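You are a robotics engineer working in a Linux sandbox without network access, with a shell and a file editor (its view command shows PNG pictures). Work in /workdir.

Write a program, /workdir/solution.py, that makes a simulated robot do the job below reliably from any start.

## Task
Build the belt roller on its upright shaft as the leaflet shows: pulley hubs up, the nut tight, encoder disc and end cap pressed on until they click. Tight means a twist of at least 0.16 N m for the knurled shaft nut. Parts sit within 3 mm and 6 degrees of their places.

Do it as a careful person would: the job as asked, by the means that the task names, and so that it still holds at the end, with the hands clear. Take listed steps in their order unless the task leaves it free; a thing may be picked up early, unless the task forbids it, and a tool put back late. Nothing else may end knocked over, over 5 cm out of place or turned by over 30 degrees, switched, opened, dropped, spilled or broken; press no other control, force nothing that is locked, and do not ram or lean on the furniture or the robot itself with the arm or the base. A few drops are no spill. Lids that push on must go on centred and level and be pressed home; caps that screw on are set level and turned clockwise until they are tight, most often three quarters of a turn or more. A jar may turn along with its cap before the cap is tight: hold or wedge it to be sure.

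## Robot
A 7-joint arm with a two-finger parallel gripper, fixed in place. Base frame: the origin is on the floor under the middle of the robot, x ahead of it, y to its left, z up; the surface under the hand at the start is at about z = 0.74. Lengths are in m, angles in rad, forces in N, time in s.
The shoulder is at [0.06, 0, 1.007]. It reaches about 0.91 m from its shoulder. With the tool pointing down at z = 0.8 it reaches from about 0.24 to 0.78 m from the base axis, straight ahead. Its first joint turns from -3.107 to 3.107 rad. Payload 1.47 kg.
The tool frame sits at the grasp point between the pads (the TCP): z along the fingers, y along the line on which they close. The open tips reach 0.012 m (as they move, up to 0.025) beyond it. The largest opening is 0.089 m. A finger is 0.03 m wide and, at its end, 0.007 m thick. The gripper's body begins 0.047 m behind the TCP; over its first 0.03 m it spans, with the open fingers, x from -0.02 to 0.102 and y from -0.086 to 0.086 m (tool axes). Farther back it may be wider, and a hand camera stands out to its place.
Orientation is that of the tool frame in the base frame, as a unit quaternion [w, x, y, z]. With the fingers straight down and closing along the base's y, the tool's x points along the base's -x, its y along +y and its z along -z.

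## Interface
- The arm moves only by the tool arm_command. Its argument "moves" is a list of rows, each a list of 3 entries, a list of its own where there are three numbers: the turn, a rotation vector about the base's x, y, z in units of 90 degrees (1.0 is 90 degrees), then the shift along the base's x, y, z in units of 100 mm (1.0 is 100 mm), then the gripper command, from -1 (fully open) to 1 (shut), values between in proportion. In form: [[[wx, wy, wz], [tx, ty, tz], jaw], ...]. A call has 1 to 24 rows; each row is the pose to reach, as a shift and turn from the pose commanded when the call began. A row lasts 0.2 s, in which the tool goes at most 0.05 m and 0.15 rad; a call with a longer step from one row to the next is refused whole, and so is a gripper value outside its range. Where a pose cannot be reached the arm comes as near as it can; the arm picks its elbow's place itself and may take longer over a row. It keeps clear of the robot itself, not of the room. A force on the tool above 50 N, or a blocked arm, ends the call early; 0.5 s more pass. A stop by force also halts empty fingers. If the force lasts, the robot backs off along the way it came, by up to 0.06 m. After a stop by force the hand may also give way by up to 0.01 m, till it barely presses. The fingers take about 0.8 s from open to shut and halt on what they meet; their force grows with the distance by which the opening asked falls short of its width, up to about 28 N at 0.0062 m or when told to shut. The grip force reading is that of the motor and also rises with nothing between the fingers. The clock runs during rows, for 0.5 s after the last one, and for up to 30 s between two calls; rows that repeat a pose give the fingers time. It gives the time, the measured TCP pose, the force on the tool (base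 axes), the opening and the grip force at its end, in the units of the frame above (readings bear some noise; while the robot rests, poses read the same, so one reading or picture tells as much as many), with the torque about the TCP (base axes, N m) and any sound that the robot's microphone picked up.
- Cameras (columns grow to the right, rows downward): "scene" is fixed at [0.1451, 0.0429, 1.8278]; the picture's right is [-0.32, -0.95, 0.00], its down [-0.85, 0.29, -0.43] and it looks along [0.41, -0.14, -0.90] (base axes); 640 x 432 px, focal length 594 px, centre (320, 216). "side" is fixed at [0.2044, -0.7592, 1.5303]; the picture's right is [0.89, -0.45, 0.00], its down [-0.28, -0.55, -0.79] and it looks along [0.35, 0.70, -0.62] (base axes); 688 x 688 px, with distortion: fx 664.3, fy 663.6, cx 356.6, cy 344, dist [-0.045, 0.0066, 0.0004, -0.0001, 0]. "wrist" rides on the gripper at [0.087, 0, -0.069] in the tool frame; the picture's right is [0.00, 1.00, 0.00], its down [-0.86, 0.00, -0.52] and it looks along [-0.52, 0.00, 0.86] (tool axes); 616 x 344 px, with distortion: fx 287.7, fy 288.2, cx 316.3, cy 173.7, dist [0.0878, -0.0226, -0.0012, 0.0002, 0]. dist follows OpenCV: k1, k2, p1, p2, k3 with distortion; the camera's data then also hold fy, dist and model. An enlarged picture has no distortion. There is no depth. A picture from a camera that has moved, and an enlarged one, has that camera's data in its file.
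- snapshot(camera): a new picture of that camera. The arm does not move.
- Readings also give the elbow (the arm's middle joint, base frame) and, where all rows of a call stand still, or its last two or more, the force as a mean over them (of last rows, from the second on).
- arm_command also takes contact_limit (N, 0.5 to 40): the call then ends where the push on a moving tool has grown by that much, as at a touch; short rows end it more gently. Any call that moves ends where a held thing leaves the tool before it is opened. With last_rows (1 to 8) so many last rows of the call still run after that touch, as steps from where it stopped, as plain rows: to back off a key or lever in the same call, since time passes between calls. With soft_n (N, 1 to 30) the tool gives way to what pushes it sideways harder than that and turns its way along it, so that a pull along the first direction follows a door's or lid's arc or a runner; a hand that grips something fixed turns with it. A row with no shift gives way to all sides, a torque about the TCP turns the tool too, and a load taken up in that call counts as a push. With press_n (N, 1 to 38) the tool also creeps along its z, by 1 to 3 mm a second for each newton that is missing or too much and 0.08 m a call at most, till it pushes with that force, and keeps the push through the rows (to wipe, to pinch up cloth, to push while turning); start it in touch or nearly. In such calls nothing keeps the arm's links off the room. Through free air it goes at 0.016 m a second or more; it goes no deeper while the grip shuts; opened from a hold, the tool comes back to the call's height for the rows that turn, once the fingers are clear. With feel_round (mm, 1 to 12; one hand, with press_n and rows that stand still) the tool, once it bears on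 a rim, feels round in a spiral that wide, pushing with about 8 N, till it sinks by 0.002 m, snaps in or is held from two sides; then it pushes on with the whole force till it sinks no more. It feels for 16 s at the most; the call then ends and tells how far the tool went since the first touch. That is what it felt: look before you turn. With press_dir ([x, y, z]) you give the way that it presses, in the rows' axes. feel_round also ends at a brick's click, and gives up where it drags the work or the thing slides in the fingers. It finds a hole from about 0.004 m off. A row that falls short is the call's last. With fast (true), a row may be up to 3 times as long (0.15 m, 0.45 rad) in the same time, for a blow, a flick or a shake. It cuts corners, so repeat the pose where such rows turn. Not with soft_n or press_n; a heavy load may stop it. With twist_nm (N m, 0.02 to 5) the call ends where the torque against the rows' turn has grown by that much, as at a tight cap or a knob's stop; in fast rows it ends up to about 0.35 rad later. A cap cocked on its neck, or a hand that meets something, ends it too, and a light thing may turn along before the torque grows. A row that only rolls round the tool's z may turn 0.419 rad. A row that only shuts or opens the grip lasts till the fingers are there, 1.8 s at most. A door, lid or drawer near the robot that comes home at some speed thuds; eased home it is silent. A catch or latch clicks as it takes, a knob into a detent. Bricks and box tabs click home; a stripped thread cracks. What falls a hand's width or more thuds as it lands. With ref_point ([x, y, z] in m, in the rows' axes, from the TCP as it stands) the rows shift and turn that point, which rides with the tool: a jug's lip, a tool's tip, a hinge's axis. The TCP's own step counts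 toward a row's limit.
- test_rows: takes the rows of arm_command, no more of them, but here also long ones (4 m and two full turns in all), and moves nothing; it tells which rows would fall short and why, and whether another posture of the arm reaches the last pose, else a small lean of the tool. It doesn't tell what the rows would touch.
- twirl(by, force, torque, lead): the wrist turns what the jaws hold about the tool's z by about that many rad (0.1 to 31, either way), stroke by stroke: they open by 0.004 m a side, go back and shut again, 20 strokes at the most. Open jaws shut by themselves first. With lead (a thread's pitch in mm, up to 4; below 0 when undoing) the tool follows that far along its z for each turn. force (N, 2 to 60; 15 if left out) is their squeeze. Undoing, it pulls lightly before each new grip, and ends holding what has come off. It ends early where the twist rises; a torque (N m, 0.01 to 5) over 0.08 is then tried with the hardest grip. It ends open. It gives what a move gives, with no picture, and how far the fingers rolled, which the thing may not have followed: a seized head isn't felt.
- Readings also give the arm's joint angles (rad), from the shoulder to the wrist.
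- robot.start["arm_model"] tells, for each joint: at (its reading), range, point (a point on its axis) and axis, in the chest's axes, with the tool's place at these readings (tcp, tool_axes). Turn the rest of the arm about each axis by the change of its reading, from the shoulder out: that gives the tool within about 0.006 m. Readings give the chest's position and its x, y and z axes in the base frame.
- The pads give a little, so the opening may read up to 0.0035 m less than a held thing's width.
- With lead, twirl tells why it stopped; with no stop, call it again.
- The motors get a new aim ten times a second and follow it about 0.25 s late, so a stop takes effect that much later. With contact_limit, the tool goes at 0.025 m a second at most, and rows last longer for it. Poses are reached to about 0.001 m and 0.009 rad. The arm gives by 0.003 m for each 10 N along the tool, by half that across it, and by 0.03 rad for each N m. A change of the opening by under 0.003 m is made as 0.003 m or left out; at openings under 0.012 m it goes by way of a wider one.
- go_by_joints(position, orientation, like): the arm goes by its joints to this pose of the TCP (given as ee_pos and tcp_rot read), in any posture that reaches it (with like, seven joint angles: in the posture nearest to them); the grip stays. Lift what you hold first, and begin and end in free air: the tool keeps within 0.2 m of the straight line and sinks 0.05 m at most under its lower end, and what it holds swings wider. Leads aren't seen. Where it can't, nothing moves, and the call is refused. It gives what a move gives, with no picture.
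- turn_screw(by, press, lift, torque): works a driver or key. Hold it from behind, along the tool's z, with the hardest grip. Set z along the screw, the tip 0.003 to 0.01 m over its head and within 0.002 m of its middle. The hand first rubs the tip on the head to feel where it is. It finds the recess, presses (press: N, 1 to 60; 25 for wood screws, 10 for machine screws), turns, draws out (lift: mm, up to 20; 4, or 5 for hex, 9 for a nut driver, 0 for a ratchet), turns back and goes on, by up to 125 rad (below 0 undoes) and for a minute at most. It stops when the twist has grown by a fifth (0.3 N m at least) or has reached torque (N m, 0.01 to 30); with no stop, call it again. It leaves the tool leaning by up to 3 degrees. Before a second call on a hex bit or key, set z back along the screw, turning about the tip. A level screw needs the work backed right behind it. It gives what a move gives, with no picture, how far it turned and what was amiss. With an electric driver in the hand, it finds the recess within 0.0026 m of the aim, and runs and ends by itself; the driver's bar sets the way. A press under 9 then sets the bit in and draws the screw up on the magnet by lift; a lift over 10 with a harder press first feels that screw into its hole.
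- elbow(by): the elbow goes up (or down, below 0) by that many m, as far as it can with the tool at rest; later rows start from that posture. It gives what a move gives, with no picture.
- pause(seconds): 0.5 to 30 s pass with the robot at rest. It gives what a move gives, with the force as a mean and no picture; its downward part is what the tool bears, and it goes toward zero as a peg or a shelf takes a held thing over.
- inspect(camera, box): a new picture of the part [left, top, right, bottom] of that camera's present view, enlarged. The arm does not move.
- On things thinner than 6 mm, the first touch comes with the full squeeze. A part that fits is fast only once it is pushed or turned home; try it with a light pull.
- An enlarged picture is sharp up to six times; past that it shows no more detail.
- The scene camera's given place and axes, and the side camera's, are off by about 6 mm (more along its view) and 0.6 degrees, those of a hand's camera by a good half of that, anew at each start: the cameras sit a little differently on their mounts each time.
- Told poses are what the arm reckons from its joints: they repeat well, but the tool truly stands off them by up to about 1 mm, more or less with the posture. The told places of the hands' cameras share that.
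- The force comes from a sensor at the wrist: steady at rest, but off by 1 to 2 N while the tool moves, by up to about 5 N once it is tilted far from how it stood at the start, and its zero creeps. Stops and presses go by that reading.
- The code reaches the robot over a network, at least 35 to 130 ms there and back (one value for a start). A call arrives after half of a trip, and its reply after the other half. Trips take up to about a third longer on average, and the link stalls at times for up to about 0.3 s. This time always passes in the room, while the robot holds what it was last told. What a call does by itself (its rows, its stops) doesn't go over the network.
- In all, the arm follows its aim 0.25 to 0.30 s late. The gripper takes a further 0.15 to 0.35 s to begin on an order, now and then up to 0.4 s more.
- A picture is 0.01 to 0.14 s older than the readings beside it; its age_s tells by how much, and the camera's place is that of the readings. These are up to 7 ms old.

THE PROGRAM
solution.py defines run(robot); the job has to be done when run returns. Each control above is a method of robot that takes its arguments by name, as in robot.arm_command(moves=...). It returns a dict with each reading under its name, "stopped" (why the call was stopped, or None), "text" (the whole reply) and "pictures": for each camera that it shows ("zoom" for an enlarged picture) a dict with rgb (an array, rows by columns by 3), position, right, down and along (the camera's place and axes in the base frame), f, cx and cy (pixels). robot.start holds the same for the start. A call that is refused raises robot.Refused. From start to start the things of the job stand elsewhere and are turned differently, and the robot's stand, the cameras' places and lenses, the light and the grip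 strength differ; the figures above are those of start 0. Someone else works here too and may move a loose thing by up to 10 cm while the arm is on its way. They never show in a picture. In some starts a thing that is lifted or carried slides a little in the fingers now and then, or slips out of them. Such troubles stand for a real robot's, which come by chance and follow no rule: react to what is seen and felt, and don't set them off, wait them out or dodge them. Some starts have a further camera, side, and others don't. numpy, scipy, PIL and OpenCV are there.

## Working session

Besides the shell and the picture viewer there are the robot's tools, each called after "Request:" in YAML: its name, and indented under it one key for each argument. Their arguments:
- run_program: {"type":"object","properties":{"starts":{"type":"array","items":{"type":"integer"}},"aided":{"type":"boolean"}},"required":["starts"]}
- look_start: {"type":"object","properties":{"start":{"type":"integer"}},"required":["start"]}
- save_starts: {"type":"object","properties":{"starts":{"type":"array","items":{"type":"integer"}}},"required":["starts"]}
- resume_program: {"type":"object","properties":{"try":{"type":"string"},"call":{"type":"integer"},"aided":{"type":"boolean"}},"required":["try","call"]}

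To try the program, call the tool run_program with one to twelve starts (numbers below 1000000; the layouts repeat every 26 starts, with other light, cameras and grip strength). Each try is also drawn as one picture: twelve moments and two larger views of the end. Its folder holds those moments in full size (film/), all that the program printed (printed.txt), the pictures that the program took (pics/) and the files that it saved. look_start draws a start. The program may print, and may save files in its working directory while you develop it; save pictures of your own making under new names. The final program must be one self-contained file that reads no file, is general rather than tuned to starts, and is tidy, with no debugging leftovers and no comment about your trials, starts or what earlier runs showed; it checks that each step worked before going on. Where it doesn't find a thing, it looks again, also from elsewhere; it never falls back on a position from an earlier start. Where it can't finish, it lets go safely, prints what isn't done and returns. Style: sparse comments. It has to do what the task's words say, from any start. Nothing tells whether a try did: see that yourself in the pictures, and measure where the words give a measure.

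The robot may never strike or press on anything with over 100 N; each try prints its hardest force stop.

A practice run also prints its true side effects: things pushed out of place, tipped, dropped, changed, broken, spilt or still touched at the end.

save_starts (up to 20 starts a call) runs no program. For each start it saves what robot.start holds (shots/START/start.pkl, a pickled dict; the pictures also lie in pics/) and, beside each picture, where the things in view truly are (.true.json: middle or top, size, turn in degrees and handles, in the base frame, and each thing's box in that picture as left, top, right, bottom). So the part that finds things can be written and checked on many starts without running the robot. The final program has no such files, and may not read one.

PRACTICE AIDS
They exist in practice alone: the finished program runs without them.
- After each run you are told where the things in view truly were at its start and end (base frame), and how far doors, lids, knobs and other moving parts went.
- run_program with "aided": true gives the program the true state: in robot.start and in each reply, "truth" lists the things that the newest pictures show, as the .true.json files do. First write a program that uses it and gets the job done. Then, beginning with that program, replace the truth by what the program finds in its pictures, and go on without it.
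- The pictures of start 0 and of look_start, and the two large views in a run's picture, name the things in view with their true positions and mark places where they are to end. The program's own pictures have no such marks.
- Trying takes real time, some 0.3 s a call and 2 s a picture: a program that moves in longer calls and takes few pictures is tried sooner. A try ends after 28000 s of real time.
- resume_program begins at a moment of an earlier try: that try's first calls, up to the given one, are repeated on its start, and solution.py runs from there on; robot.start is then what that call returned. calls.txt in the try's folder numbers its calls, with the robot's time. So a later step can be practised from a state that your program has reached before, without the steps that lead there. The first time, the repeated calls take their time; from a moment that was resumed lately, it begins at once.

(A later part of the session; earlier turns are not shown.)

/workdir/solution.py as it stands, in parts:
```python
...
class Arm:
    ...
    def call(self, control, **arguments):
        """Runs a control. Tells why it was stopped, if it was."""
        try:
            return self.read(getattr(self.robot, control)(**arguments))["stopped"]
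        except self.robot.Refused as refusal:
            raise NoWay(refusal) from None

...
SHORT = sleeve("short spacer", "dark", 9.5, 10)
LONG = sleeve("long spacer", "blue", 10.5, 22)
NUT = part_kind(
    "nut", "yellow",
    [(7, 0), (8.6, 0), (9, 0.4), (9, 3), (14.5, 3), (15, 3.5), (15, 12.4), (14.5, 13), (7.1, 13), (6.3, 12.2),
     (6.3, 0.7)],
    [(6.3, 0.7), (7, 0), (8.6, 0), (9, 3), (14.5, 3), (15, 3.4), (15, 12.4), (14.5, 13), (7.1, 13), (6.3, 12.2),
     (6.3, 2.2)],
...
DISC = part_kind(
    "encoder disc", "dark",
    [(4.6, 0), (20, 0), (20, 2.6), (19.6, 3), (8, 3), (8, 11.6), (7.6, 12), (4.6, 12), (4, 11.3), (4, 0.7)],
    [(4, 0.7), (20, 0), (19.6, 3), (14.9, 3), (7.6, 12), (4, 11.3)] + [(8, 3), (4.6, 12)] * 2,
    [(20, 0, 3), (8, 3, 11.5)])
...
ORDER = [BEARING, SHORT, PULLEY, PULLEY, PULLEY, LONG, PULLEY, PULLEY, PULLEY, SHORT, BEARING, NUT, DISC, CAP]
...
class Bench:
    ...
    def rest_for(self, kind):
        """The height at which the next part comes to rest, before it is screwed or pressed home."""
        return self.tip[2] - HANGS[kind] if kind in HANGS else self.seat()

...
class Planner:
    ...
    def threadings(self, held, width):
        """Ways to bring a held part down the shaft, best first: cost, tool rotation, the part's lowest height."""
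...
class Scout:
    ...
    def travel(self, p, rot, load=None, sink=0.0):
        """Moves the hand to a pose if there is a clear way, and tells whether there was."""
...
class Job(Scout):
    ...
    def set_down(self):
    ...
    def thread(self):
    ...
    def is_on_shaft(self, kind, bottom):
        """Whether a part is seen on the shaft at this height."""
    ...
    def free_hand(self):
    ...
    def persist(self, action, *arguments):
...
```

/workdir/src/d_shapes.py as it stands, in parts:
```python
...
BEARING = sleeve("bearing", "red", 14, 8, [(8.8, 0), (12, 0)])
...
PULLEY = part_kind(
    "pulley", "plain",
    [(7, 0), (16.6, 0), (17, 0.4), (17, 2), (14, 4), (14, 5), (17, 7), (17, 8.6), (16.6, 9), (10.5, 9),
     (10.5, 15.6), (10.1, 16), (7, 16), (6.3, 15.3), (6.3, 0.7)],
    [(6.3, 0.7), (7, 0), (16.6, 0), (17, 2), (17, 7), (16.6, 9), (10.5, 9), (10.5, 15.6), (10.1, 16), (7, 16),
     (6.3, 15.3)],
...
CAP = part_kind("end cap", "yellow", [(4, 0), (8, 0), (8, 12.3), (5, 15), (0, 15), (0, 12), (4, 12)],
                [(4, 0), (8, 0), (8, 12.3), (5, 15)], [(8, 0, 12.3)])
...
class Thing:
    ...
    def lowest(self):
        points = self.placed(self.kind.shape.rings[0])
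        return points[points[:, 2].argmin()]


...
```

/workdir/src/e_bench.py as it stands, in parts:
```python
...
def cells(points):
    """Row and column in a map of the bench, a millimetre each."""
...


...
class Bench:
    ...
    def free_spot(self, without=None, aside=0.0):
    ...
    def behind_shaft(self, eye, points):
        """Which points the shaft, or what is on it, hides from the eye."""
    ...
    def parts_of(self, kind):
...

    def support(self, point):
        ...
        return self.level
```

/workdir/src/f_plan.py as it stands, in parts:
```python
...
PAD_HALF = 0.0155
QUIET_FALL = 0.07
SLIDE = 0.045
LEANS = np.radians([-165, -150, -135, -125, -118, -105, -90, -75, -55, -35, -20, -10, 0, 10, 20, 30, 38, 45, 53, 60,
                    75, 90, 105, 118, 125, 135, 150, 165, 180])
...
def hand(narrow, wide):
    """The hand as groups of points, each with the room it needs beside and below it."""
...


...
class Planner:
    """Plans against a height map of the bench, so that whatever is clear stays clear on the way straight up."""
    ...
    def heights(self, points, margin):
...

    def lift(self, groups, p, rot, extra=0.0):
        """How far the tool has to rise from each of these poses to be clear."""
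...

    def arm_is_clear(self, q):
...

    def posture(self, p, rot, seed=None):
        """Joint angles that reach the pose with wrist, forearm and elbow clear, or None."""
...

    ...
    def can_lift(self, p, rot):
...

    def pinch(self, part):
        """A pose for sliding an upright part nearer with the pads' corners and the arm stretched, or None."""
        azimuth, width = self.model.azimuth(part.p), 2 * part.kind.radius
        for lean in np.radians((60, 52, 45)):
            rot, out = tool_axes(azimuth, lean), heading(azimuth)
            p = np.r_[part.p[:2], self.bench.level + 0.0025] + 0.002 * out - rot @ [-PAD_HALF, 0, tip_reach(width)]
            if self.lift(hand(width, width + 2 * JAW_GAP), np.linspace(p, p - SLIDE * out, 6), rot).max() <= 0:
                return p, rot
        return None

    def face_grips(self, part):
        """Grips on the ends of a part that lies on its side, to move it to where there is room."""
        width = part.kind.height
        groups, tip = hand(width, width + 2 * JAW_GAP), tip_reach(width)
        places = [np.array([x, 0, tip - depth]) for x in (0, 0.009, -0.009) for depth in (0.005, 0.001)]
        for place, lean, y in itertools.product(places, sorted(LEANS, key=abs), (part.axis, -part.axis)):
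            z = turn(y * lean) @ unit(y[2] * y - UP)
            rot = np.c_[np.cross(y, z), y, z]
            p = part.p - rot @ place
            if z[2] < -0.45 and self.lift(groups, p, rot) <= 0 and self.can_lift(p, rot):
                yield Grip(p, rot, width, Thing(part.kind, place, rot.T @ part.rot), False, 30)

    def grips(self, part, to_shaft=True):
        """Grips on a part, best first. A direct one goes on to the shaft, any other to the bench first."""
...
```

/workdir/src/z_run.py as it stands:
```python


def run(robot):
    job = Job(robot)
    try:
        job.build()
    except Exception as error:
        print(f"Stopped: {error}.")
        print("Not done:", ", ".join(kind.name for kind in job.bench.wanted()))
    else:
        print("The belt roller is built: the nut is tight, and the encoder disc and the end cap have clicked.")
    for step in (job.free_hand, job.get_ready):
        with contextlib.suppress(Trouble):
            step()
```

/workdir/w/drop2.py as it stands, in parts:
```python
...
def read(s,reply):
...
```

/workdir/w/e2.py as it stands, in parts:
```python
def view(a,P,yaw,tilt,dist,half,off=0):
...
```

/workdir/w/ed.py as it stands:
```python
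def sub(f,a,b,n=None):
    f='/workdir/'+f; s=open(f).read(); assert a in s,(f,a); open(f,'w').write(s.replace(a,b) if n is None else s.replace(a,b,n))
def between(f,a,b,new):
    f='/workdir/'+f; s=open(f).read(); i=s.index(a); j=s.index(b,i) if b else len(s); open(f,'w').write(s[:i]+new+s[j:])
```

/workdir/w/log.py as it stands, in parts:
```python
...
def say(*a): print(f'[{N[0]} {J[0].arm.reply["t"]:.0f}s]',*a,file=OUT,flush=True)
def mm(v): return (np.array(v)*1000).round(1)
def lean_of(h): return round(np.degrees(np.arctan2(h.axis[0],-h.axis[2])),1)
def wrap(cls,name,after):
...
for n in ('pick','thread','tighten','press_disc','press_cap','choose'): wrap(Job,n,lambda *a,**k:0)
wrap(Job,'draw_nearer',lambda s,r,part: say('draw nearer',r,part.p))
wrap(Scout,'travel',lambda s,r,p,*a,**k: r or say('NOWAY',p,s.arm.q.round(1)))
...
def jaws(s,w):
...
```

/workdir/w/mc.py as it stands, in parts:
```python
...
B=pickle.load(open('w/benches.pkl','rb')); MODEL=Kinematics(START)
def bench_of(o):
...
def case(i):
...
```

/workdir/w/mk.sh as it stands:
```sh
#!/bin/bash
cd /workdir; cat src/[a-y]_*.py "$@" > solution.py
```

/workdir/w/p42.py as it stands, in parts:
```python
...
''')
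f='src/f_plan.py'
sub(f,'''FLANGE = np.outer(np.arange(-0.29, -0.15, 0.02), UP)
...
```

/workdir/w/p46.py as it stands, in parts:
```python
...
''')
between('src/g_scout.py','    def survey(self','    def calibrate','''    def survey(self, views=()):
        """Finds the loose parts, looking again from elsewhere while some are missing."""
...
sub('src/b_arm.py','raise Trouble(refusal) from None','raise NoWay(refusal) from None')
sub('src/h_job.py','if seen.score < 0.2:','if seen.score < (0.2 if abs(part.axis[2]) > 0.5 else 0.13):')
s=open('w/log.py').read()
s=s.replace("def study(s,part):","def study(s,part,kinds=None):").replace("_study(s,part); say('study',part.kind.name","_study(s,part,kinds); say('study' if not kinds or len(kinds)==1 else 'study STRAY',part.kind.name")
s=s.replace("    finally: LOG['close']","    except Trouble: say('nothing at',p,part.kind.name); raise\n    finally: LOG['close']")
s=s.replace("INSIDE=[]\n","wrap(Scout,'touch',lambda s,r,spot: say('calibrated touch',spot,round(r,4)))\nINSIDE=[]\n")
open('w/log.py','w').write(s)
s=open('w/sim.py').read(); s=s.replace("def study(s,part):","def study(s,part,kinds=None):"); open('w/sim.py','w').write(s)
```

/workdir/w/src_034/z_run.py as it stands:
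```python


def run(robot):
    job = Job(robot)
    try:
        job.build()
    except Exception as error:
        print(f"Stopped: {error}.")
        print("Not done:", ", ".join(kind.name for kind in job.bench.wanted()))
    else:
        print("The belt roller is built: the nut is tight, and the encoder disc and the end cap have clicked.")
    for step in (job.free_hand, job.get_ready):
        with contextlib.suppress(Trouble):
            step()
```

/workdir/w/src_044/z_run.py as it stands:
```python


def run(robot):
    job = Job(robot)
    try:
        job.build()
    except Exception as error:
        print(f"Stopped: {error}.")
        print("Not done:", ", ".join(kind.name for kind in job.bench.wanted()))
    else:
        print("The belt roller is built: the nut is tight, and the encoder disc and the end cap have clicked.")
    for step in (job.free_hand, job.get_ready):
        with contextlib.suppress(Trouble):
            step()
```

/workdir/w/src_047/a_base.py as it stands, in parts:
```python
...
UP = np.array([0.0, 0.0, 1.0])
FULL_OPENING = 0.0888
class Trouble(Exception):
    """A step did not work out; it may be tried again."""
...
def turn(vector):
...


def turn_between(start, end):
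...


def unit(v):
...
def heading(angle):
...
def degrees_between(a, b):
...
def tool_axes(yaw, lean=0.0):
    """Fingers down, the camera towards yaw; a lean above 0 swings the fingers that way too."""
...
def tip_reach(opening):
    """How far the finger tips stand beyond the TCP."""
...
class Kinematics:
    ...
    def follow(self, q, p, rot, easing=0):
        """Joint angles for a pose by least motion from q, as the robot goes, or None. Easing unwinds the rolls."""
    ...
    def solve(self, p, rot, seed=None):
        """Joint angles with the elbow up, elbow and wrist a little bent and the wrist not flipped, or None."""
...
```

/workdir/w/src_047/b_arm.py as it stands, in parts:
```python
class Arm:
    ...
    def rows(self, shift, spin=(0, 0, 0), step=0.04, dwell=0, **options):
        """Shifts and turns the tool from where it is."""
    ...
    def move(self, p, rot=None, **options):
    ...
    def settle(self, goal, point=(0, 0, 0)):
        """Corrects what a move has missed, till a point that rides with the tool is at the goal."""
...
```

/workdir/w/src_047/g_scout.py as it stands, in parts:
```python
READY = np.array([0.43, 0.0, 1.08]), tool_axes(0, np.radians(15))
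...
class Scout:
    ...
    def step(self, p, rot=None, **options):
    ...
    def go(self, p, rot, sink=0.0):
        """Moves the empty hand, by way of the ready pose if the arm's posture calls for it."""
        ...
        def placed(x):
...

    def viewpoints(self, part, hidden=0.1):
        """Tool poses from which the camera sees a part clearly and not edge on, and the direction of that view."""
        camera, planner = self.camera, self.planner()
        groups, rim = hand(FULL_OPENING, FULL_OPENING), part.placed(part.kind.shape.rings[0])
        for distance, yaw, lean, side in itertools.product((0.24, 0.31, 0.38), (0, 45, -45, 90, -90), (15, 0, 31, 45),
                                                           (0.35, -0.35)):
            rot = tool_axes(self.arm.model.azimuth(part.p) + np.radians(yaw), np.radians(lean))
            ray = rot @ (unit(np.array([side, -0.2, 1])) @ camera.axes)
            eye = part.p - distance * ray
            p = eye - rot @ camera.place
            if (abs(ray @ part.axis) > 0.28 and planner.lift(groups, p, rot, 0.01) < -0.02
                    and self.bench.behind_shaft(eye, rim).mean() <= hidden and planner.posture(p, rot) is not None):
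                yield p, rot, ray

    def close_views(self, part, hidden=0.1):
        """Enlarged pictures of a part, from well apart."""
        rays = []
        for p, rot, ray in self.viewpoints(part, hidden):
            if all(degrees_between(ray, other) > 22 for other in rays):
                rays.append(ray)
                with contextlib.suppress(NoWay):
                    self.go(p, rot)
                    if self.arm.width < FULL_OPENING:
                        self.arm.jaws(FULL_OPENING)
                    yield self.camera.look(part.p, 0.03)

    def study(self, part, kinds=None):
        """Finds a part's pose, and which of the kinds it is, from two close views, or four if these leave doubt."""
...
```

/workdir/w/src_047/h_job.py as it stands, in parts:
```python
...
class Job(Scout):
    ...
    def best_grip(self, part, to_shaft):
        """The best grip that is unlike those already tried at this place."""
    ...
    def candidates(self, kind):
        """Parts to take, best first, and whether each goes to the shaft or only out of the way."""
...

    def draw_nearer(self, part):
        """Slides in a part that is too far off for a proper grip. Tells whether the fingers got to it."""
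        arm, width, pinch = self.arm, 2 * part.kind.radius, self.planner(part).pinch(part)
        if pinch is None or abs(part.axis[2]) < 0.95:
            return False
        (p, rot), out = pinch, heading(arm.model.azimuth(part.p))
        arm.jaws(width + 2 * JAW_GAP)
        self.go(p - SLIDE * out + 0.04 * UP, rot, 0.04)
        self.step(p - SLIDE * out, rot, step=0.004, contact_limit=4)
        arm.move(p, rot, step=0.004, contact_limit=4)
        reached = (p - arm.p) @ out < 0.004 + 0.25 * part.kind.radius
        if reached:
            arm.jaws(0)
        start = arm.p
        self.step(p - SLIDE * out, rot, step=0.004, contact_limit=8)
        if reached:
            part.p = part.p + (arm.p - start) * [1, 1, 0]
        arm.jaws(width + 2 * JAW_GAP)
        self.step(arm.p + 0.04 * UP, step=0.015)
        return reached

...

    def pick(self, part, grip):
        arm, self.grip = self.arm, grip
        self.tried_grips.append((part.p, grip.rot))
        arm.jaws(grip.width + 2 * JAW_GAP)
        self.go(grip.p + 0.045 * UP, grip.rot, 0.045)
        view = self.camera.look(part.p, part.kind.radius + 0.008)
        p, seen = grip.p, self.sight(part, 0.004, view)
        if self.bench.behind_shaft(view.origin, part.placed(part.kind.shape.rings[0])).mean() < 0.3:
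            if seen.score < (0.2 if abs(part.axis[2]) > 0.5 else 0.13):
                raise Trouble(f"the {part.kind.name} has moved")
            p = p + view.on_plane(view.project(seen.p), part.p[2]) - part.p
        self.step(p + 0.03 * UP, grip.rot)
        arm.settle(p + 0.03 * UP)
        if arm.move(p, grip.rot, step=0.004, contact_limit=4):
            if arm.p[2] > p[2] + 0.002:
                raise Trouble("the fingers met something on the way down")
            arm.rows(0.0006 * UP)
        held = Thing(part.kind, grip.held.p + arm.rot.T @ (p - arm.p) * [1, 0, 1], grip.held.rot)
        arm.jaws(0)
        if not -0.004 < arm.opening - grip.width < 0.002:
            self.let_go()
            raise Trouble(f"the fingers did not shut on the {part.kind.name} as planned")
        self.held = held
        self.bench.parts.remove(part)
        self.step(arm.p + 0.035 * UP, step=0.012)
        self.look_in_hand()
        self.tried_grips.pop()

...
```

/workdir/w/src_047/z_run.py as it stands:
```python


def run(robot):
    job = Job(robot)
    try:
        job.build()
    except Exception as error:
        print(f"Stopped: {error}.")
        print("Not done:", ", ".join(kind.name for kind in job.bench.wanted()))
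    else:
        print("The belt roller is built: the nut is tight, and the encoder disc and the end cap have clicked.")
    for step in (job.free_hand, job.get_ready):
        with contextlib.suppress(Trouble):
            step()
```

```bash
cd /workdir && export OMP_NUM_THREADS=1 && python - <<'E'
exec(open('w/ed.py').read())
between('src/f_plan.py','    def pinch(self','    def face_grips','''    def drag(self, part):
        """A way to draw a part to where it can be gripped, the shut finger tips resting on it: TCP, rotation, stroke."""
        points, groups = part.placed(part.kind.shape.rings[0]), hand(0, 0)
        top = points[points[:, 2] > points[:, 2].max() - 0.0005].mean(0)
        azimuth, spot = self.model.azimuth(part.p), self.bench.free_spot(part)
        rots = [tool_axes(azimuth + np.radians(yaw), np.radians(lean))
                for lean in (15, 30, 45, 60) for yaw in (0, 30, -30, 60, -60, 90, -90, 120, -120)]
        for length in (0.04, 0.07):
            strokes = [length * heading(angle) for angle in np.arange(24) * np.pi / 12]
            for stroke in sorted(strokes, key=lambda stroke: stroke @ (part.p - spot)):
                way = np.linspace(0 * stroke, stroke, 12)
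                if (self.heights(points + way[3:, None], 0) > points[:, 2] + 0.002).any():
                    continue
                for rot in rots:
                    p = top - rot @ [-PAD_HALF, 0, tip_reach(0)]
                    if (self.lift(groups, p + way, rot).max() <= 0 and self.can_lift(p, rot)
                            and self.can_lift(p + stroke, rot)):
                        sink = part.lowest()[2] - self.bench.support(part.p + stroke)
                        if next(self.grips(Thing(part.kind, part.p + stroke - sink * UP, part.rot), False), None):
                            return p, rot, stroke
                        break
        return None

''')
sub('src/f_plan.py','SLIDE = 0.045\n','')
between('src/h_job.py','    def draw_nearer','    def pick(','''    def drag(self, part):
        """Draws a part that the fingers cannot get round to a better place. Tells whether there was a way."""
        arm, way = self.arm, self.planner(part).drag(part)
        if way:
            p, rot, stroke = way
            arm.jaws(0)
            self.go(p + 0.025 * UP, rot, 0.025)
            arm.settle(p + 0.025 * UP)
            if arm.move(p - 0.005 * UP, step=0.002, contact_limit=4):
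                start = arm.p
                arm.rows(stroke, step=0.004, contact_limit=10)
                part.p = part.p + (arm.p - start) * [1, 1, 0]
            self.step(arm.p + 0.04 * UP, step=0.015)
        return bool(way)

    def choose(self, kind):
        dragged = ((part, True) for part in self.bench.parts_of(kind) if self.drag(part))
        for part, to_shaft in itertools.chain(self.candidates(kind), dragged):
            self.study(part)
            if grip := self.best_grip(part, to_shaft):
                return part, grip
        raise Trouble(f"no {kind.name} is in sight that the fingers can get at")

''')
between('src/g_scout.py','    def viewpoints(','    def close_views','''    def viewpoints(self, part, hidden=0.1):
        """Tool poses from which the camera sees a part clearly, edge on last, and the direction of that view."""
        camera, planner = self.camera, self.planner()
        groups, rim = hand(FULL_OPENING, FULL_OPENING), part.placed(part.kind.shape.rings[0])
        for edge_on, distance, yaw, lean, side in itertools.product(
                (False, True), (0.24, 0.31, 0.38), (0, 45, -45, 90, -90), (15, 0, 31, 45), (0.35, -0.35)):
            rot = tool_axes(self.arm.model.azimuth(part.p) + np.radians(yaw), np.radians(lean))
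            ray = rot @ (unit(np.array([side, -0.2, 1])) @ camera.axes)
            eye = part.p - distance * ray
            p = eye - rot @ camera.place
            if (edge_on == (abs(ray @ part.axis) < 0.28) and planner.lift(groups, p, rot, 0.01) < -0.02
                    and self.bench.behind_shaft(eye, rim).mean() <= hidden and planner.posture(p, rot) is not None):
                yield p, rot, ray

''')
sub('w/log.py',"wrap(Job,'draw_nearer',lambda s,r,part: say('draw nearer',r,part.p))","wrap(Job,'drag',lambda s,r,part: say('dragged',r,part.kind.name,part.p))")
E
cat > w/v2.py <<'E'
def verdict2(b,t):
    P=Planner(b,MODEL,t)
    if next(P.grips(t),None): return 'ok'
    w=P.drag(t)
    if not w: return 'none'
    return f'drag lean {degrees_between(-w[1][:,2],UP):.0f} yaw {np.degrees(np.arctan2(w[1][1,0],w[1][0,0])):.0f} stroke {(w[2][:2]*1000).round()}'
E
timeout 560 python w/mc.py '[25, 28, 29, 44, 75, 79, 96, 112, 116, 153, 177, 191, 197]' w/v2.py
```

```text
25 drag lean 60 yaw -64 stroke [39. 10.] pulley 180 off [39.  8.] D 0.67 z 0.010 near 0.037 t 8
28 drag lean 30 yaw -92 stroke [-20.  35.] short spacer 90 off [67. 33.] D 0.69 z 0.000 near 0.175 t 3
29 drag lean 60 yaw 71 stroke [-40.   0.] end cap 90 off [-37.   7.] D 0.55 z 0.010 near 1.000 t 2
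44 drag lean 60 yaw 95 stroke [ -0. -40.] short spacer 0 off [36.  8.] D 0.61 z 0.010 near 0.090 t 5
75 drag lean 60 yaw 53 stroke [ 28. -28.] short spacer 0 off [ 38. -22.] D 0.67 z 0.010 near 0.065 t 12
79 drag lean 45 yaw -80 stroke [ 0. 40.] short spacer 90 off [50. 17.] D 0.63 z 0.000 near 0.062 t 3
96 drag lean 45 yaw 87 stroke [ -0. -40.] nut 90 off [ 37. -24.] D 0.66 z 0.010 near 0.143 t 2
112 none pulley 0 off [212.  77.] D 0.84 z 0.000 near 0.156 t 4
116 drag lean 30 yaw 78 stroke [-39. -10.] pulley 90 off [114.  35.] D 0.73 z 0.000 near 0.086 t 2
153 drag lean 60 yaw -63 stroke [28. 28.] short spacer 0 off [31. 19.] D 0.66 z 0.010 near 0.185 t 12
177 drag lean 30 yaw -55 stroke [-35. -20.] short spacer 90 off [-54.   3.] D 0.52 z 0.000 near 0.130 t 2
191 drag lean 45 yaw 109 stroke [ 35. -20.] short spacer 0 off [32. 20.] D 0.64 z 0.010 near 0.066 t 22
197 none end cap 90 off [ 31. -10.] D 0.61 z 0.010 near 1.000 t 2
[25, 28, 29, 44, 75, 79, 96, 112, 116, 153, 177, 191, 197] 13
```

```bash
cd /workdir && export OMP_NUM_THREADS=1 && cat > w/t47.py <<'E'
sys_argv=None
import sys; sys.argv=['x','-']
exec(open('w/mc.py').read())
b,t,tilt=case(112); print(t.p,b.back,[(x.p,np.degrees(np.arctan2(x.rot[1,0],x.rot[0,0]))) for x in b.boards],b.tip,[(p.kind.name,p.p.round(2)) for p in b.parts])
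b=bench_of(B[1]); b.boards=[]; print(b.tip,b.back)
for kind,tilt in ((BEARING,0),(BEARING,90),(PULLEY,0),(CAP,90)):
    out=[]
    for D in (0.84,0.86,0.88,0.89,0.90,0.91,0.92,0.93):
        rot=turn(heading(1)*np.radians(tilt)); spot=MODEL.shoulder+D*heading(-0.35)
        t=Thing(kind,np.r_[spot[:2],b.level-(kind.shape.rings[0]@rot[2]).min()],rot); b.parts=[t]; P=Planner(b,MODEL,t); t0=time.time()
        if next(P.grips(t),None): out.append(f'{D} grip'); continue
        w=P.drag(t); out.append(f'{D} '+(f'{degrees_between(-w[1][:,2],UP):.0f}/{np.linalg.norm(w[2]):.2f}' if w else 'none')+f' ({time.time()-t0:.0f}s)')
    print(kind.name,tilt,' | '.join(out),flush=True)
E
timeout 560 python w/t47.py
```

```text
[0.8979 0.023  0.7481] 0.992 [(array([0.6371, 0.1687, 0.7401]), 5.869992066783938), (array([ 0.6463, -0.3044,  0.7401]), -5.368728052083938)] [ 0.6855 -0.0536  0.966 ] [('pulley', array([ 0.53, -0.13,  0.75])), ('encoder disc', array([0.77, 0.11, 0.75])), ('end cap', array([ 0.69, -0.15,  0.75])), ('short spacer', array([ 0.59, -0.26,  0.75])), ('pulley', array([0.59, 0.14, 0.76])), ('nut', array([ 0.61, -0.13,  0.75])), ('pulley', array([0.57, 0.34, 0.75])), ('pulley', array([0.57, 0.06, 0.75])), ('bearing', array([0.47, 0.03, 0.74])), ('long spacer', array([ 0.57, -0.3 ,  0.76])), ('pulley', array([0.58, 0.  , 0.75])), ('pulley', array([0.9 , 0.02, 0.75]))]
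[0.635  0.0949 0.9651] 0.992
bearing 0 0.84 none (2s) | 0.86 none (2s) | 0.88 none (2s) | 0.89 none (2s) | 0.9 none (2s) | 0.91 none (2s) | 0.92 none (2s) | 0.93 none (3s)
bearing 90 0.84 none (1s) | 0.86 none (1s) | 0.88 none (1s) | 0.89 none (1s) | 0.9 none (1s) | 0.91 none (2s) | 0.92 none (2s) | 0.93 none (2s)
pulley 0 0.84 none (3s) | 0.86 none (3s) | 0.88 none (3s) | 0.89 none (3s) | 0.9 none (3s) | 0.91 none (3s) | 0.92 none (3s) | 0.93 none (3s)
end cap 90 0.84 none (1s) | 0.86 none (1s) | 0.88 none (2s) | 0.89 none (1s) | 0.9 none (1s) | 0.91 none (1s) | 0.92 none (1s) | 0.93 none (1s)
```

```bash
cd /workdir && export OMP_NUM_THREADS=1 && cat > w/t47.py <<'E'
import sys; sys.argv=['x','-']
exec(open('w/mc.py').read())
def why(b,t):
    P=Planner(b,MODEL,t); az=MODEL.azimuth(t.p); top=t.p+UP*t.kind.height/2
    for lean in (30,45,52,60):
        o=[]
        for yaw in (0,30,-30,60):
            rot=tool_axes(az+np.radians(yaw),np.radians(lean)); p=top-rot@[-PAD_HALF,0,tip_reach(0)]; q=MODEL.solve(p,rot)
            o.append(f'lift {[round(P.lift([g],p,rot),3) for g in hand(0,0)]} '+('noIK' if q is None else 'clear' if P.arm_is_clear(q) else 'arm')+(' L' if P.can_lift(p,rot) else ''))
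        print('  ',lean,' | '.join(o))
b,t,tilt=case(112); why(b,t)
b=bench_of(B[1]); b.boards=[]
for D in (0.84,0.88,0.9):
    spot=MODEL.shoulder+D*heading(0.45); t=Thing(BEARING,np.r_[spot[:2],b.level+0.004],np.eye(3)); b.parts=[t]; print(D,t.p,b.to_wall[tuple(cells(t.p))]); why(b,t)
E
timeout 560 python w/t47.py
```

```text
   30 lift [-0.015, 0.941, -0.137] noIK | lift [-0.015, 0.944, -0.044] noIK | lift [-0.015, 0.941, -0.147] noIK | lift [-0.015, 0.951, 0.853] noIK
   45 lift [-0.015, 0.851, -0.11] noIK | lift [-0.015, 0.931, 0.036] arm | lift [-0.015, 0.914, -0.108] clear L | lift [-0.015, 0.954, 0.009] noIK
   52 lift [-0.015, 0.845, -0.087] noIK | lift [-0.015, 0.918, 0.074] noIK | lift [-0.015, 0.912, -0.091] noIK | lift [-0.015, 0.956, 0.006] noIK
   60 lift [-0.015, 0.004, -0.064] noIK | lift [-0.015, 0.067, 0.124] noIK | lift [-0.015, -0.028, -0.07] noIK | lift [-0.015, 0.962, 0.012] noIK
0.84 [0.8164 0.3654 0.7435] 0.1697998
   30 lift [-0.007, -0.041, -0.139] noIK | lift [-0.007, -0.041, -0.139] noIK | lift [-0.007, -0.041, -0.139] noIK | lift [-0.007, -0.041, -0.139] noIK
   45 lift [-0.007, -0.034, -0.112] noIK | lift [-0.007, -0.034, -0.112] clear L | lift [-0.007, -0.034, -0.112] clear L | lift [-0.007, -0.034, -0.04] noIK
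   52 lift [-0.007, -0.03, -0.095] noIK | lift [-0.007, -0.03, -0.095] noIK | lift [-0.007, -0.03, -0.095] noIK | lift [-0.007, -0.03, 0.005] noIK
   60 lift [-0.007, -0.021, -0.074] noIK | lift [-0.007, -0.021, -0.074] noIK | lift [-0.007, -0.021, -0.074] noIK | lift [-0.007, -0.021, 0.053] noIK
0.88 [0.8524 0.3828 0.7435] 0.13024902
   30 lift [-0.007, 0.863, -0.139] noIK | lift [-0.007, 0.914, -0.139] noIK | lift [-0.007, 0.863, -0.139] noIK | lift [-0.007, 0.938, -0.139] noIK
   45 lift [-0.007, -0.034, -0.112] noIK | lift [-0.007, -0.034, -0.112] noIK | lift [-0.007, -0.034, -0.112] noIK | lift [-0.007, 0.95, -0.002] noIK
   52 lift [-0.007, -0.03, -0.095] noIK | lift [-0.007, -0.03, -0.095] noIK | lift [-0.007, -0.03, -0.095] noIK | lift [-0.007, 0.957, 0.057] noIK
   60 lift [-0.007, -0.021, -0.074] noIK | lift [-0.007, -0.021, -0.074] noIK | lift [-0.007, -0.021, -0.074] noIK | lift [-0.007, 0.966, 0.108] noIK
0.9 [0.8704 0.3915 0.7435] 0.11065674
   30 lift [-0.007, 0.863, -0.139] noIK | lift [-0.007, 0.931, -0.139] noIK | lift [-0.007, 0.863, -0.139] noIK | lift [-0.007, 0.946, 0.861] noIK
   45 lift [-0.007, -0.034, -0.112] noIK | lift [-0.007, 0.928, -0.112] noIK | lift [-0.007, -0.034, -0.112] noIK | lift [-0.007, 0.955, 0.888] noIK
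   52 lift [-0.007, -0.03, -0.095] noIK | lift [-0.007, 0.92, -0.095] noIK | lift [-0.007, -0.03, -0.095] noIK | lift [-0.007, 0.961, 0.905] noIK
   60 lift [-0.007, -0.021, -0.074] noIK | lift [-0.007, -0.021, -0.074] noIK | lift [-0.007, -0.021, -0.074] noIK | lift [-0.007, 0.967, 0.926] noIK
```

```bash
cd /workdir && export OMP_NUM_THREADS=1 && cat > w/t47.py <<'E'
import sys; sys.argv=['x','-']
exec(open('w/mc.py').read())
print(MODEL.low,MODEL.high)
for lean in (30,38,45,52,60):
    o=[]
    for yaw in (0,15,30):
        rot=tool_axes(np.radians(yaw),np.radians(lean)); q=MODEL.solve(*READY); best=None; strict=None
        p0,r0=READY
        def at(D): return np.array([0.06+D,0,0.748])-rot@[-PAD_HALF,0,tip_reach(0)]
        for f in np.linspace(0,1,30):
            q=q if q is None else MODEL.follow(q,p0+f*(at(0.76)-p0),turn(f*turn_between(r0,rot))@r0)
        for D in np.arange(0.76,0.96,0.005):
            if q is None: break
            if MODEL.solve(at(D),rot) is not None: strict=round(D,3)
            q=MODEL.follow(q,at(D),rot)
            if q is not None: best=(round(D,3),q.round(1).tolist())
        o.append(f'yaw {yaw} strict {strict} follow {best}')
    print(lean,' | '.join(o))
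E
timeout 560 python w/t47.py; grep -l "draw nearer" runs/*/trace.txt; grep -h "draw nearer" runs/*/trace.txt | head
```

```text
[-3.0543 -2.0246 -3.0543 -0.0524 -3.0543 -1.6581 -3.0543] [3.0543 2.0595 3.0543 3.1591 3.0543 3.1067 3.0543]
30 yaw 0 strict 0.83 follow (0.83, [0.0, 1.3, -0.0, 0.6, 0.0, 0.6, -0.0]) | yaw 15 strict 0.825 follow (0.825, [-0.0, 1.3, 0.0, 0.7, 0.2, 0.7, -0.4]) | yaw 30 strict 0.815 follow (0.815, [-0.1, 1.3, 0.0, 0.6, 0.4, 0.8, -0.8])
38 yaw 0 strict 0.855 follow (0.855, [0.0, 1.4, -0.0, 0.6, 0.0, 0.5, -0.0]) | yaw 15 strict 0.85 follow (0.85, [-0.0, 1.4, 0.0, 0.6, 0.3, 0.5, -0.5]) | yaw 30 strict 0.835 follow (0.835, [-0.1, 1.4, 0.0, 0.6, 0.5, 0.6, -1.0])
45 yaw 0 strict None follow (0.87, [0.0, 1.4, -0.0, 0.6, 0.0, 0.3, -0.0]) | yaw 15 strict 0.865 follow (0.865, [-0.0, 1.4, 0.1, 0.6, 0.5, 0.4, -0.7]) | yaw 30 strict 0.85 follow (0.85, [-0.1, 1.4, -0.0, 0.6, 0.8, 0.6, -1.1])
52 yaw 0 strict None follow (0.88, [0.0, 1.5, -0.0, 0.6, 0.0, 0.1, -0.0]) | yaw 15 strict None follow (0.875, [-0.0, 1.5, 0.1, 0.6, 0.7, 0.3, -0.9]) | yaw 30 strict 0.865 follow (0.86, [-0.0, 1.4, -0.1, 0.6, 1.2, 0.6, -1.4])
60 yaw 0 strict None follow (0.885, [0.0, 1.5, 0.0, 0.6, 0.0, -0.1, -0.0]) | yaw 15 strict None follow (0.88, [0.1, 1.5, -0.3, 0.5, 1.6, 0.3, -1.4]) | yaw 30 strict 0.87 follow (0.87, [0.0, 1.5, -0.3, 0.5, 1.6, 0.6, -1.6])
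```

```bash
cd /workdir && export OMP_NUM_THREADS=1 && python - <<'E'
exec(open('w/ed.py').read())
between('src/f_plan.py','    def drag(self','    def face_grips','''    def drag(self, part):
        """A way to draw a part to where it can be gripped, with the shut fingers on its top: TCP, rotation, stroke."""
        points, groups = part.placed(part.kind.shape.rings[0]), hand(0, 0)
        azimuth, spot = self.model.azimuth(part.p), self.bench.free_spot(part)
        top = points[points[:, 2] > points[:, 2].max() - 0.0005]
        near_side = 0.3 * top.mean(0) + 0.7 * top[np.argmin(top @ heading(azimuth))]
        rots = [tool_axes(azimuth + np.radians(yaw), np.radians(lean)) for lean in (15, 30, 38, 45, 52, 60)
                for yaw in (0, 15, -15, 30, -30, 60, -60, 90, -90, 120, -120)]
        poses = [(touch - rot @ [-PAD_HALF, 0, tip_reach(0)], rot) for touch in (top.mean(0), near_side) for rot in rots]
        poses = [pose for pose in poses if self.lift(groups, *pose) <= 0 and self.can_lift(*pose)]
        angles = sorted(np.arange(24) * np.pi / 12, key=lambda angle: heading(angle) @ (part.p - spot))
        for length, angle in itertools.product((0.04, 0.07), angles):
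            way = np.outer(np.linspace(0, length, 12), heading(angle))
            if np.all(self.heights(points + way[3:, None], 0) < points[:, 2] + 0.002):
                fitting = ((p, rot) for p, rot in poses
                           if self.lift(groups, p + way, rot).max() <= 0 and self.can_lift(p + way[-1], rot))
                end = part.p + way[-1] + UP * (self.bench.support(part.p + way[-1]) - part.lowest()[2])
                if (pose := next(fitting, None)) and next(self.grips(Thing(part.kind, end, part.rot), False), None):
                    return *pose, way[-1]
        return None

''')
E
timeout 560 python w/mc.py '[25, 28, 29, 44, 75, 79, 96, 112, 116, 153, 177, 191, 197]' w/v2.py
cat > w/t47.py <<'E'
import sys; sys.argv=['x','-']
exec(open('w/mc.py').read())
b=bench_of(B[1]); b.boards=[]
for kind,tilt in ((BEARING,0),(BEARING,90),(PULLEY,0),(CAP,90)):
    out=[]
    for D in (0.83,0.84,0.85,0.86,0.87,0.88,0.89):
        rot=turn(heading(1)*np.radians(tilt)); spot=MODEL.shoulder+D*heading(0.45)
        t=Thing(kind,np.r_[spot[:2],b.level-(kind.shape.rings[0]@rot[2]).min()],rot); b.parts=[t]; P=Planner(b,MODEL,t); t0=time.time()
        if next(P.grips(t),None): out.append(f'{D} grip'); continue
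        w=P.drag(t); out.append(f'{D} '+(f'{degrees_between(-w[1][:,2],UP):.0f}/{np.linalg.norm(w[2]):.2f}' if w else 'none')+f' ({time.time()-t0:.0f}s)')
    print(kind.name,tilt,' | '.join(out),flush=True)
E
timeout 300 python w/t47.py
```

```text
25 drag lean 60 yaw -64 stroke [39. 10.] pulley 180 off [39.  8.] D 0.67 z 0.010 near 0.037 t 8
28 drag lean 30 yaw -92 stroke [-20.  35.] short spacer 90 off [67. 33.] D 0.69 z 0.000 near 0.175 t 4
29 drag lean 52 yaw 71 stroke [-40.   0.] end cap 90 off [-37.   7.] D 0.55 z 0.010 near 1.000 t 2
44 drag lean 52 yaw 95 stroke [ -0. -40.] short spacer 0 off [36.  8.] D 0.61 z 0.010 near 0.090 t 5
75 drag lean 60 yaw 83 stroke [28. 28.] short spacer 0 off [ 38. -22.] D 0.67 z 0.010 near 0.065 t 9
79 drag lean 38 yaw -80 stroke [ 0. 40.] short spacer 90 off [50. 17.] D 0.63 z 0.000 near 0.062 t 3
96 drag lean 38 yaw 87 stroke [ -0. -40.] nut 90 off [ 37. -24.] D 0.66 z 0.010 near 0.143 t 2
112 none pulley 0 off [212.  77.] D 0.84 z 0.000 near 0.156 t 3
116 drag lean 30 yaw 78 stroke [-39. -10.] pulley 90 off [114.  35.] D 0.73 z 0.000 near 0.086 t 2
153 drag lean 52 yaw -93 stroke [ 35. -20.] short spacer 0 off [31. 19.] D 0.66 z 0.010 near 0.185 t 16
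177 drag lean 30 yaw -55 stroke [-35. -20.] short spacer 90 off [-54.   3.] D 0.52 z 0.000 near 0.130 t 2
191 drag lean 45 yaw 109 stroke [ 35. -20.] short spacer 0 off [32. 20.] D 0.64 z 0.010 near 0.066 t 26
197 none end cap 90 off [ 31. -10.] D 0.61 z 0.010 near 1.000 t 1
[25, 28, 29, 44, 75, 79, 96, 112, 116, 153, 177, 191, 197] 13
bearing 0 0.83 grip | 0.84 grip | 0.85 grip | 0.86 grip | 0.87 grip | 0.88 60/0.04 (9s) | 0.89 none (4s)
bearing 90 0.83 grip | 0.84 grip | 0.85 grip | 0.86 grip | 0.87 grip | 0.88 60/0.04 (5s) | 0.89 none (2s)
pulley 0 0.83 grip | 0.84 grip | 0.85 grip | 0.86 grip | 0.87 grip | 0.88 60/0.04 (4s) | 0.89 none (3s)
end cap 90 0.83 grip | 0.84 grip | 0.85 grip | 0.86 grip | 0.87 grip | 0.88 none (2s) | 0.89 none (2s)
```

```bash
cd /workdir && cat > w/drop3.py <<'E'


RNG=np.random.default_rng(); MINLEAN=[0]
_can=Planner.can_lift
Planner.can_lift=lambda s,p,rot: _can(s,p,rot)
_pdrag=Planner.drag
def pdrag(s,part):
    grips=s.grips; s.can_lift=lambda p,rot: degrees_between(-rot[:,2],UP)>MINLEAN[0] and _can(s,p,rot)
    def g(*a):
        keep=s.can_lift; del s.can_lift
        try: return iter([x for x in itertools.islice(grips(*a),1)])
        finally: s.can_lift=keep
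    s.grips=g
    w=_pdrag(s,part); say('plan drag',part.kind.name,part.p,w and (round(degrees_between(-w[1][:,2],UP)),mm(w[2]))); return w
Planner.drag=pdrag
def drop(s):
    held=s.held
    for _ in range(8):
        a=RNG.uniform(0,2*np.pi)
        at=s.bench.tip+RNG.uniform(0.03,0.1)*heading(a); at[2]=RNG.uniform(0.85,1.0)
        for _,rot,low in itertools.islice(s.planner().threadings(held,s.grip.width),3):
            rot=turn(heading(RNG.uniform(0,7))*RNG.uniform(0,0.6))@rot
            if s.planner().lift(hand(0.04,0.04),at-rot@held.p,rot,0.005)<0 and s.travel(at-rot@held.p,rot,held):
                s.arm.jaws(s.grip.width+0.004); s.held=None; s.arm.call('pause',seconds=1.5)
                say('DROP',held.kind.name,at); return
    s.set_down()
def build(s):
    s.persist(s.prepare); b=s.bench
    for kind,lean in zip([BEARING,SHORT,PULLEY,CAP,LONG],RNG.permutation([0,25,40,50,55])):
        part=b.parts_of(kind)[0]; MINLEAN[0]=lean
        try: s.study(part); s.drag(part); s.study(part)
        except Trouble: s.persist(s.survey)
    MINLEAN[0]=0
    s.will_be_trapped=lambda part: False
    for k,kind in enumerate([NUT]*2+[DISC]*5):
        b.wanted=lambda: [kind]+[x for x in ORDER if x is not kind]
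        for n in range(5):
            if N[0]>1100: return say('LIMIT')
            try:
                s.pick(*s.choose(kind))
                if not s.grip.direct: s.set_down(); continue
                if kind is DISC and (abs(lean_of(s.grip.held))>95 or k==6):
                    s.thread(); s.is_on_shaft(kind,b.rest_for(kind)); return
                drop(s); s.persist(s.survey); break
            except Trouble as e:
                s.free_hand(); s.persist(s.survey)
        else: say('GAVE UP',kind.name)
Job.build=build
E
w/mk.sh src/z_run.py w/log.py w/drop3.py; python -c "import ast;ast.parse(open('/workdir/solution.py').read())"
```

```text
(no output)
```

Request:
run_program:
  starts: [156,157,164]
  aided: true

```text
start 156: the program ran to its end; ended at 2183 s after 1266 calls; force stops 0; side effects: rl encoder on the floor; picture: runs/049_start156/film.png
truly, at the start (base frame, m): ball bearing middle [0.472, -0.226, 0.744], turned -63.0 degrees; short spacer middle [0.518, 0.016, 0.745], turned 128.0 degrees; belt pulley middle [0.59, 0.228, 0.748], turned 149.0 degrees; belt pulley middle [0.446, -0.007, 0.748], turned -28.0 degrees; belt pulley middle [0.714, 0.053, 0.756], turned 46.0 degrees; long spacer middle [0.628, -0.422, 0.751], turned 159.0 degrees; belt pulley middle [0.564, 0.159, 0.748], turned -158.0 degrees; belt pulley middle [0.534, -0.124, 0.748], turned 177.0 degrees; belt pulley middle [0.397, 0.097, 0.748], turned -39.0 degrees; short spacer middle [0.733, -0.019, 0.745], turned 19.0 degrees; ball bearing middle [0.426, -0.104, 0.744], turned -44.0 degrees; knurled shaft nut middle [0.723, -0.129, 0.746], turned 4.0 degrees; encoder disc middle [0.515, 0.075, 0.746], turned -103.0 degrees; shaft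 end cap middle [0.571, 0.051, 0.747], turned -111.0 degrees
truly, at the end (base frame, m): ball bearing middle [0.445, -0.112, 0.749], turned -84.0 degrees; short spacer middle [0.519, 0.0, 0.745], turned 130.0 degrees; belt pulley middle [0.588, 0.224, 0.748], turned 150.0 degrees; belt pulley middle [0.446, -0.007, 0.748], turned -28.0 degrees; belt pulley middle [0.714, 0.053, 0.756], turned 46.0 degrees; long spacer middle [0.545, -0.288, 0.751], turned 59.0 degrees; belt pulley middle [0.564, 0.159, 0.748], turned -158.0 degrees; belt pulley middle [0.534, -0.124, 0.748], turned 177.0 degrees; belt pulley middle [0.397, 0.097, 0.748], turned -39.0 degrees; short spacer middle [0.733, -0.019, 0.745], turned 19.0 degrees; ball bearing middle [0.426, -0.104, 0.744], turned -44.0 degrees; knurled shaft nut middle [0.708, -0.091, 0.746], turned -43.0 degrees; encoder disc middle [-0.759, -0.019, 0.006], turned 139.0 degrees; shaft end cap middle [0.572, 0.052, 0.747], turned -110.0 degrees
The belt roller is built: the nut is tight, and the encoder disc and the end cap have clicked.

start 157: the program ran to its end; ended at 2056 s after 1229 calls; force stops 0; side effects: none; picture: runs/049_start157/film.png
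truly, at the start (base frame, m): ball bearing middle [0.621, -0.017, 0.744], turned 19.0 degrees; short spacer middle [0.764, -0.089, 0.745], turned 128.0 degrees; belt pulley middle [0.6, -0.123, 0.748], turned -14.0 degrees; belt pulley middle [0.564, -0.038, 0.748], turned 113.0 degrees; belt pulley middle [0.532, -0.1, 0.748], turned -86.0 degrees; long spacer middle [0.662, -0.396, 0.751], turned -91.0 degrees; belt pulley middle [0.571, 0.25, 0.748], turned 145.0 degrees; belt pulley middle [0.802, 0.135, 0.748], turned -21.0 degrees; belt pulley middle [0.709, 0.064, 0.756], turned 78.0 degrees; short spacer middle [0.573, -0.196, 0.745], turned -60.0 degrees; ball bearing middle [0.729, -0.455, 0.744], turned -135.0 degrees; knurled shaft nut middle [0.679, -0.146, 0.746], turned -177.0 degrees; encoder disc middle [0.747, -0.017, 0.746], turned -137.0 degrees; shaft end cap middle [0.544, -0.269, 0.747], turned -16.0 degrees
truly, at the end (base frame, m): ball bearing middle [0.583, -0.007, 0.744], turned 16.0 degrees; short spacer middle [0.764, -0.089, 0.745], turned 128.0 degrees; belt pulley middle [0.6, -0.123, 0.748], turned -14.0 degrees; belt pulley middle [0.564, -0.038, 0.748], turned 113.0 degrees; belt pulley middle [0.29, -0.05, 0.757], turned 145.0 degrees; long spacer middle [0.662, -0.396, 0.751], turned -91.0 degrees; belt pulley middle [0.571, 0.25, 0.748], turned 145.0 degrees; belt pulley middle [0.802, 0.135, 0.748], turned -21.0 degrees; belt pulley middle [0.709, 0.064, 0.756], turned 78.0 degrees; short spacer middle [0.305, -0.287, 0.75], turned -153.0 degrees; ball bearing middle [0.729, -0.455, 0.744], turned -135.0 degrees; knurled shaft nut middle [0.679, -0.146, 0.746], turned -177.0 degrees; encoder disc middle [0.747, -0.017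, 0.746], turned -137.0 degrees; shaft end cap middle [0.544, -0.269, 0.747], turned -6.0 degrees
The belt roller is built: the nut is tight, and the encoder disc and the end cap have clicked.

start 164: the program ran to its end; ended at 1654 s after 986 calls; force stops 0; side effects: none; picture: runs/049_start164/film.png
truly, at the start (base frame, m): ball bearing middle [0.476, 0.006, 0.744], turned -13.0 degrees; short spacer middle [0.523, -0.139, 0.745], turned -134.0 degrees; belt pulley middle [0.434, 0.061, 0.748], turned 27.0 degrees; belt pulley middle [0.464, 0.153, 0.748], turned -67.0 degrees; belt pulley middle [0.49, 0.213, 0.748], turned 18.0 degrees; long spacer middle [0.711, -0.089, 0.751], turned 54.0 degrees; belt pulley middle [0.604, 0.109, 0.756], turned 156.0 degrees; belt pulley middle [0.504, -0.061, 0.748], turned -146.0 degrees; belt pulley middle [0.753, 0.067, 0.748], turned 114.0 degrees; short spacer middle [0.534, -0.259, 0.745], turned -63.0 degrees; ball bearing middle [0.727, -0.29, 0.752], turned -25.0 degrees; knurled shaft nut middle [0.589, -0.056, 0.753], turned -19.0 degrees; encoder disc middle [0.499, -0.197, 0.746], turned -76.0 degrees; shaft end cap middle [0.469, -0.117, 0.747], turned -2.0 degrees
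truly, at the end (base frame, m): ball bearing middle [0.448, -0.021, 0.744], turned -11.0 degrees; short spacer middle [0.523, -0.139, 0.745], turned -134.0 degrees; belt pulley middle [0.434, 0.061, 0.748], turned 27.0 degrees; belt pulley middle [0.464, 0.153, 0.748], turned -67.0 degrees; belt pulley middle [0.49, 0.213, 0.748], turned 18.0 degrees; long spacer middle [0.64, 0.039, 0.751], turned 97.0 degrees; belt pulley middle [0.604, 0.109, 0.756], turned 156.0 degrees; belt pulley middle [0.504, -0.061, 0.748], turned -146.0 degrees; belt pulley middle [0.652, 0.164, 0.756], turned 18.0 degrees; short spacer middle [0.532, -0.257, 0.745], turned -61.0 degrees; ball bearing middle [0.727, -0.29, 0.752], turned -25.0 degrees; knurled shaft nut middle [0.476, -0.008, 0.755], turned -144.0 degrees; encoder disc middle [0.635, -0.055, 0.951], turned 117.0 degrees; shaft end cap middle [0.469, -0.117, 0.747], turned -2.0 degrees; pulley board middle [0.645, 0.16, 0.747], turned -90.0 degrees
The belt roller is built: the nut is tight, and the encoder disc and the end cap have clicked.
```

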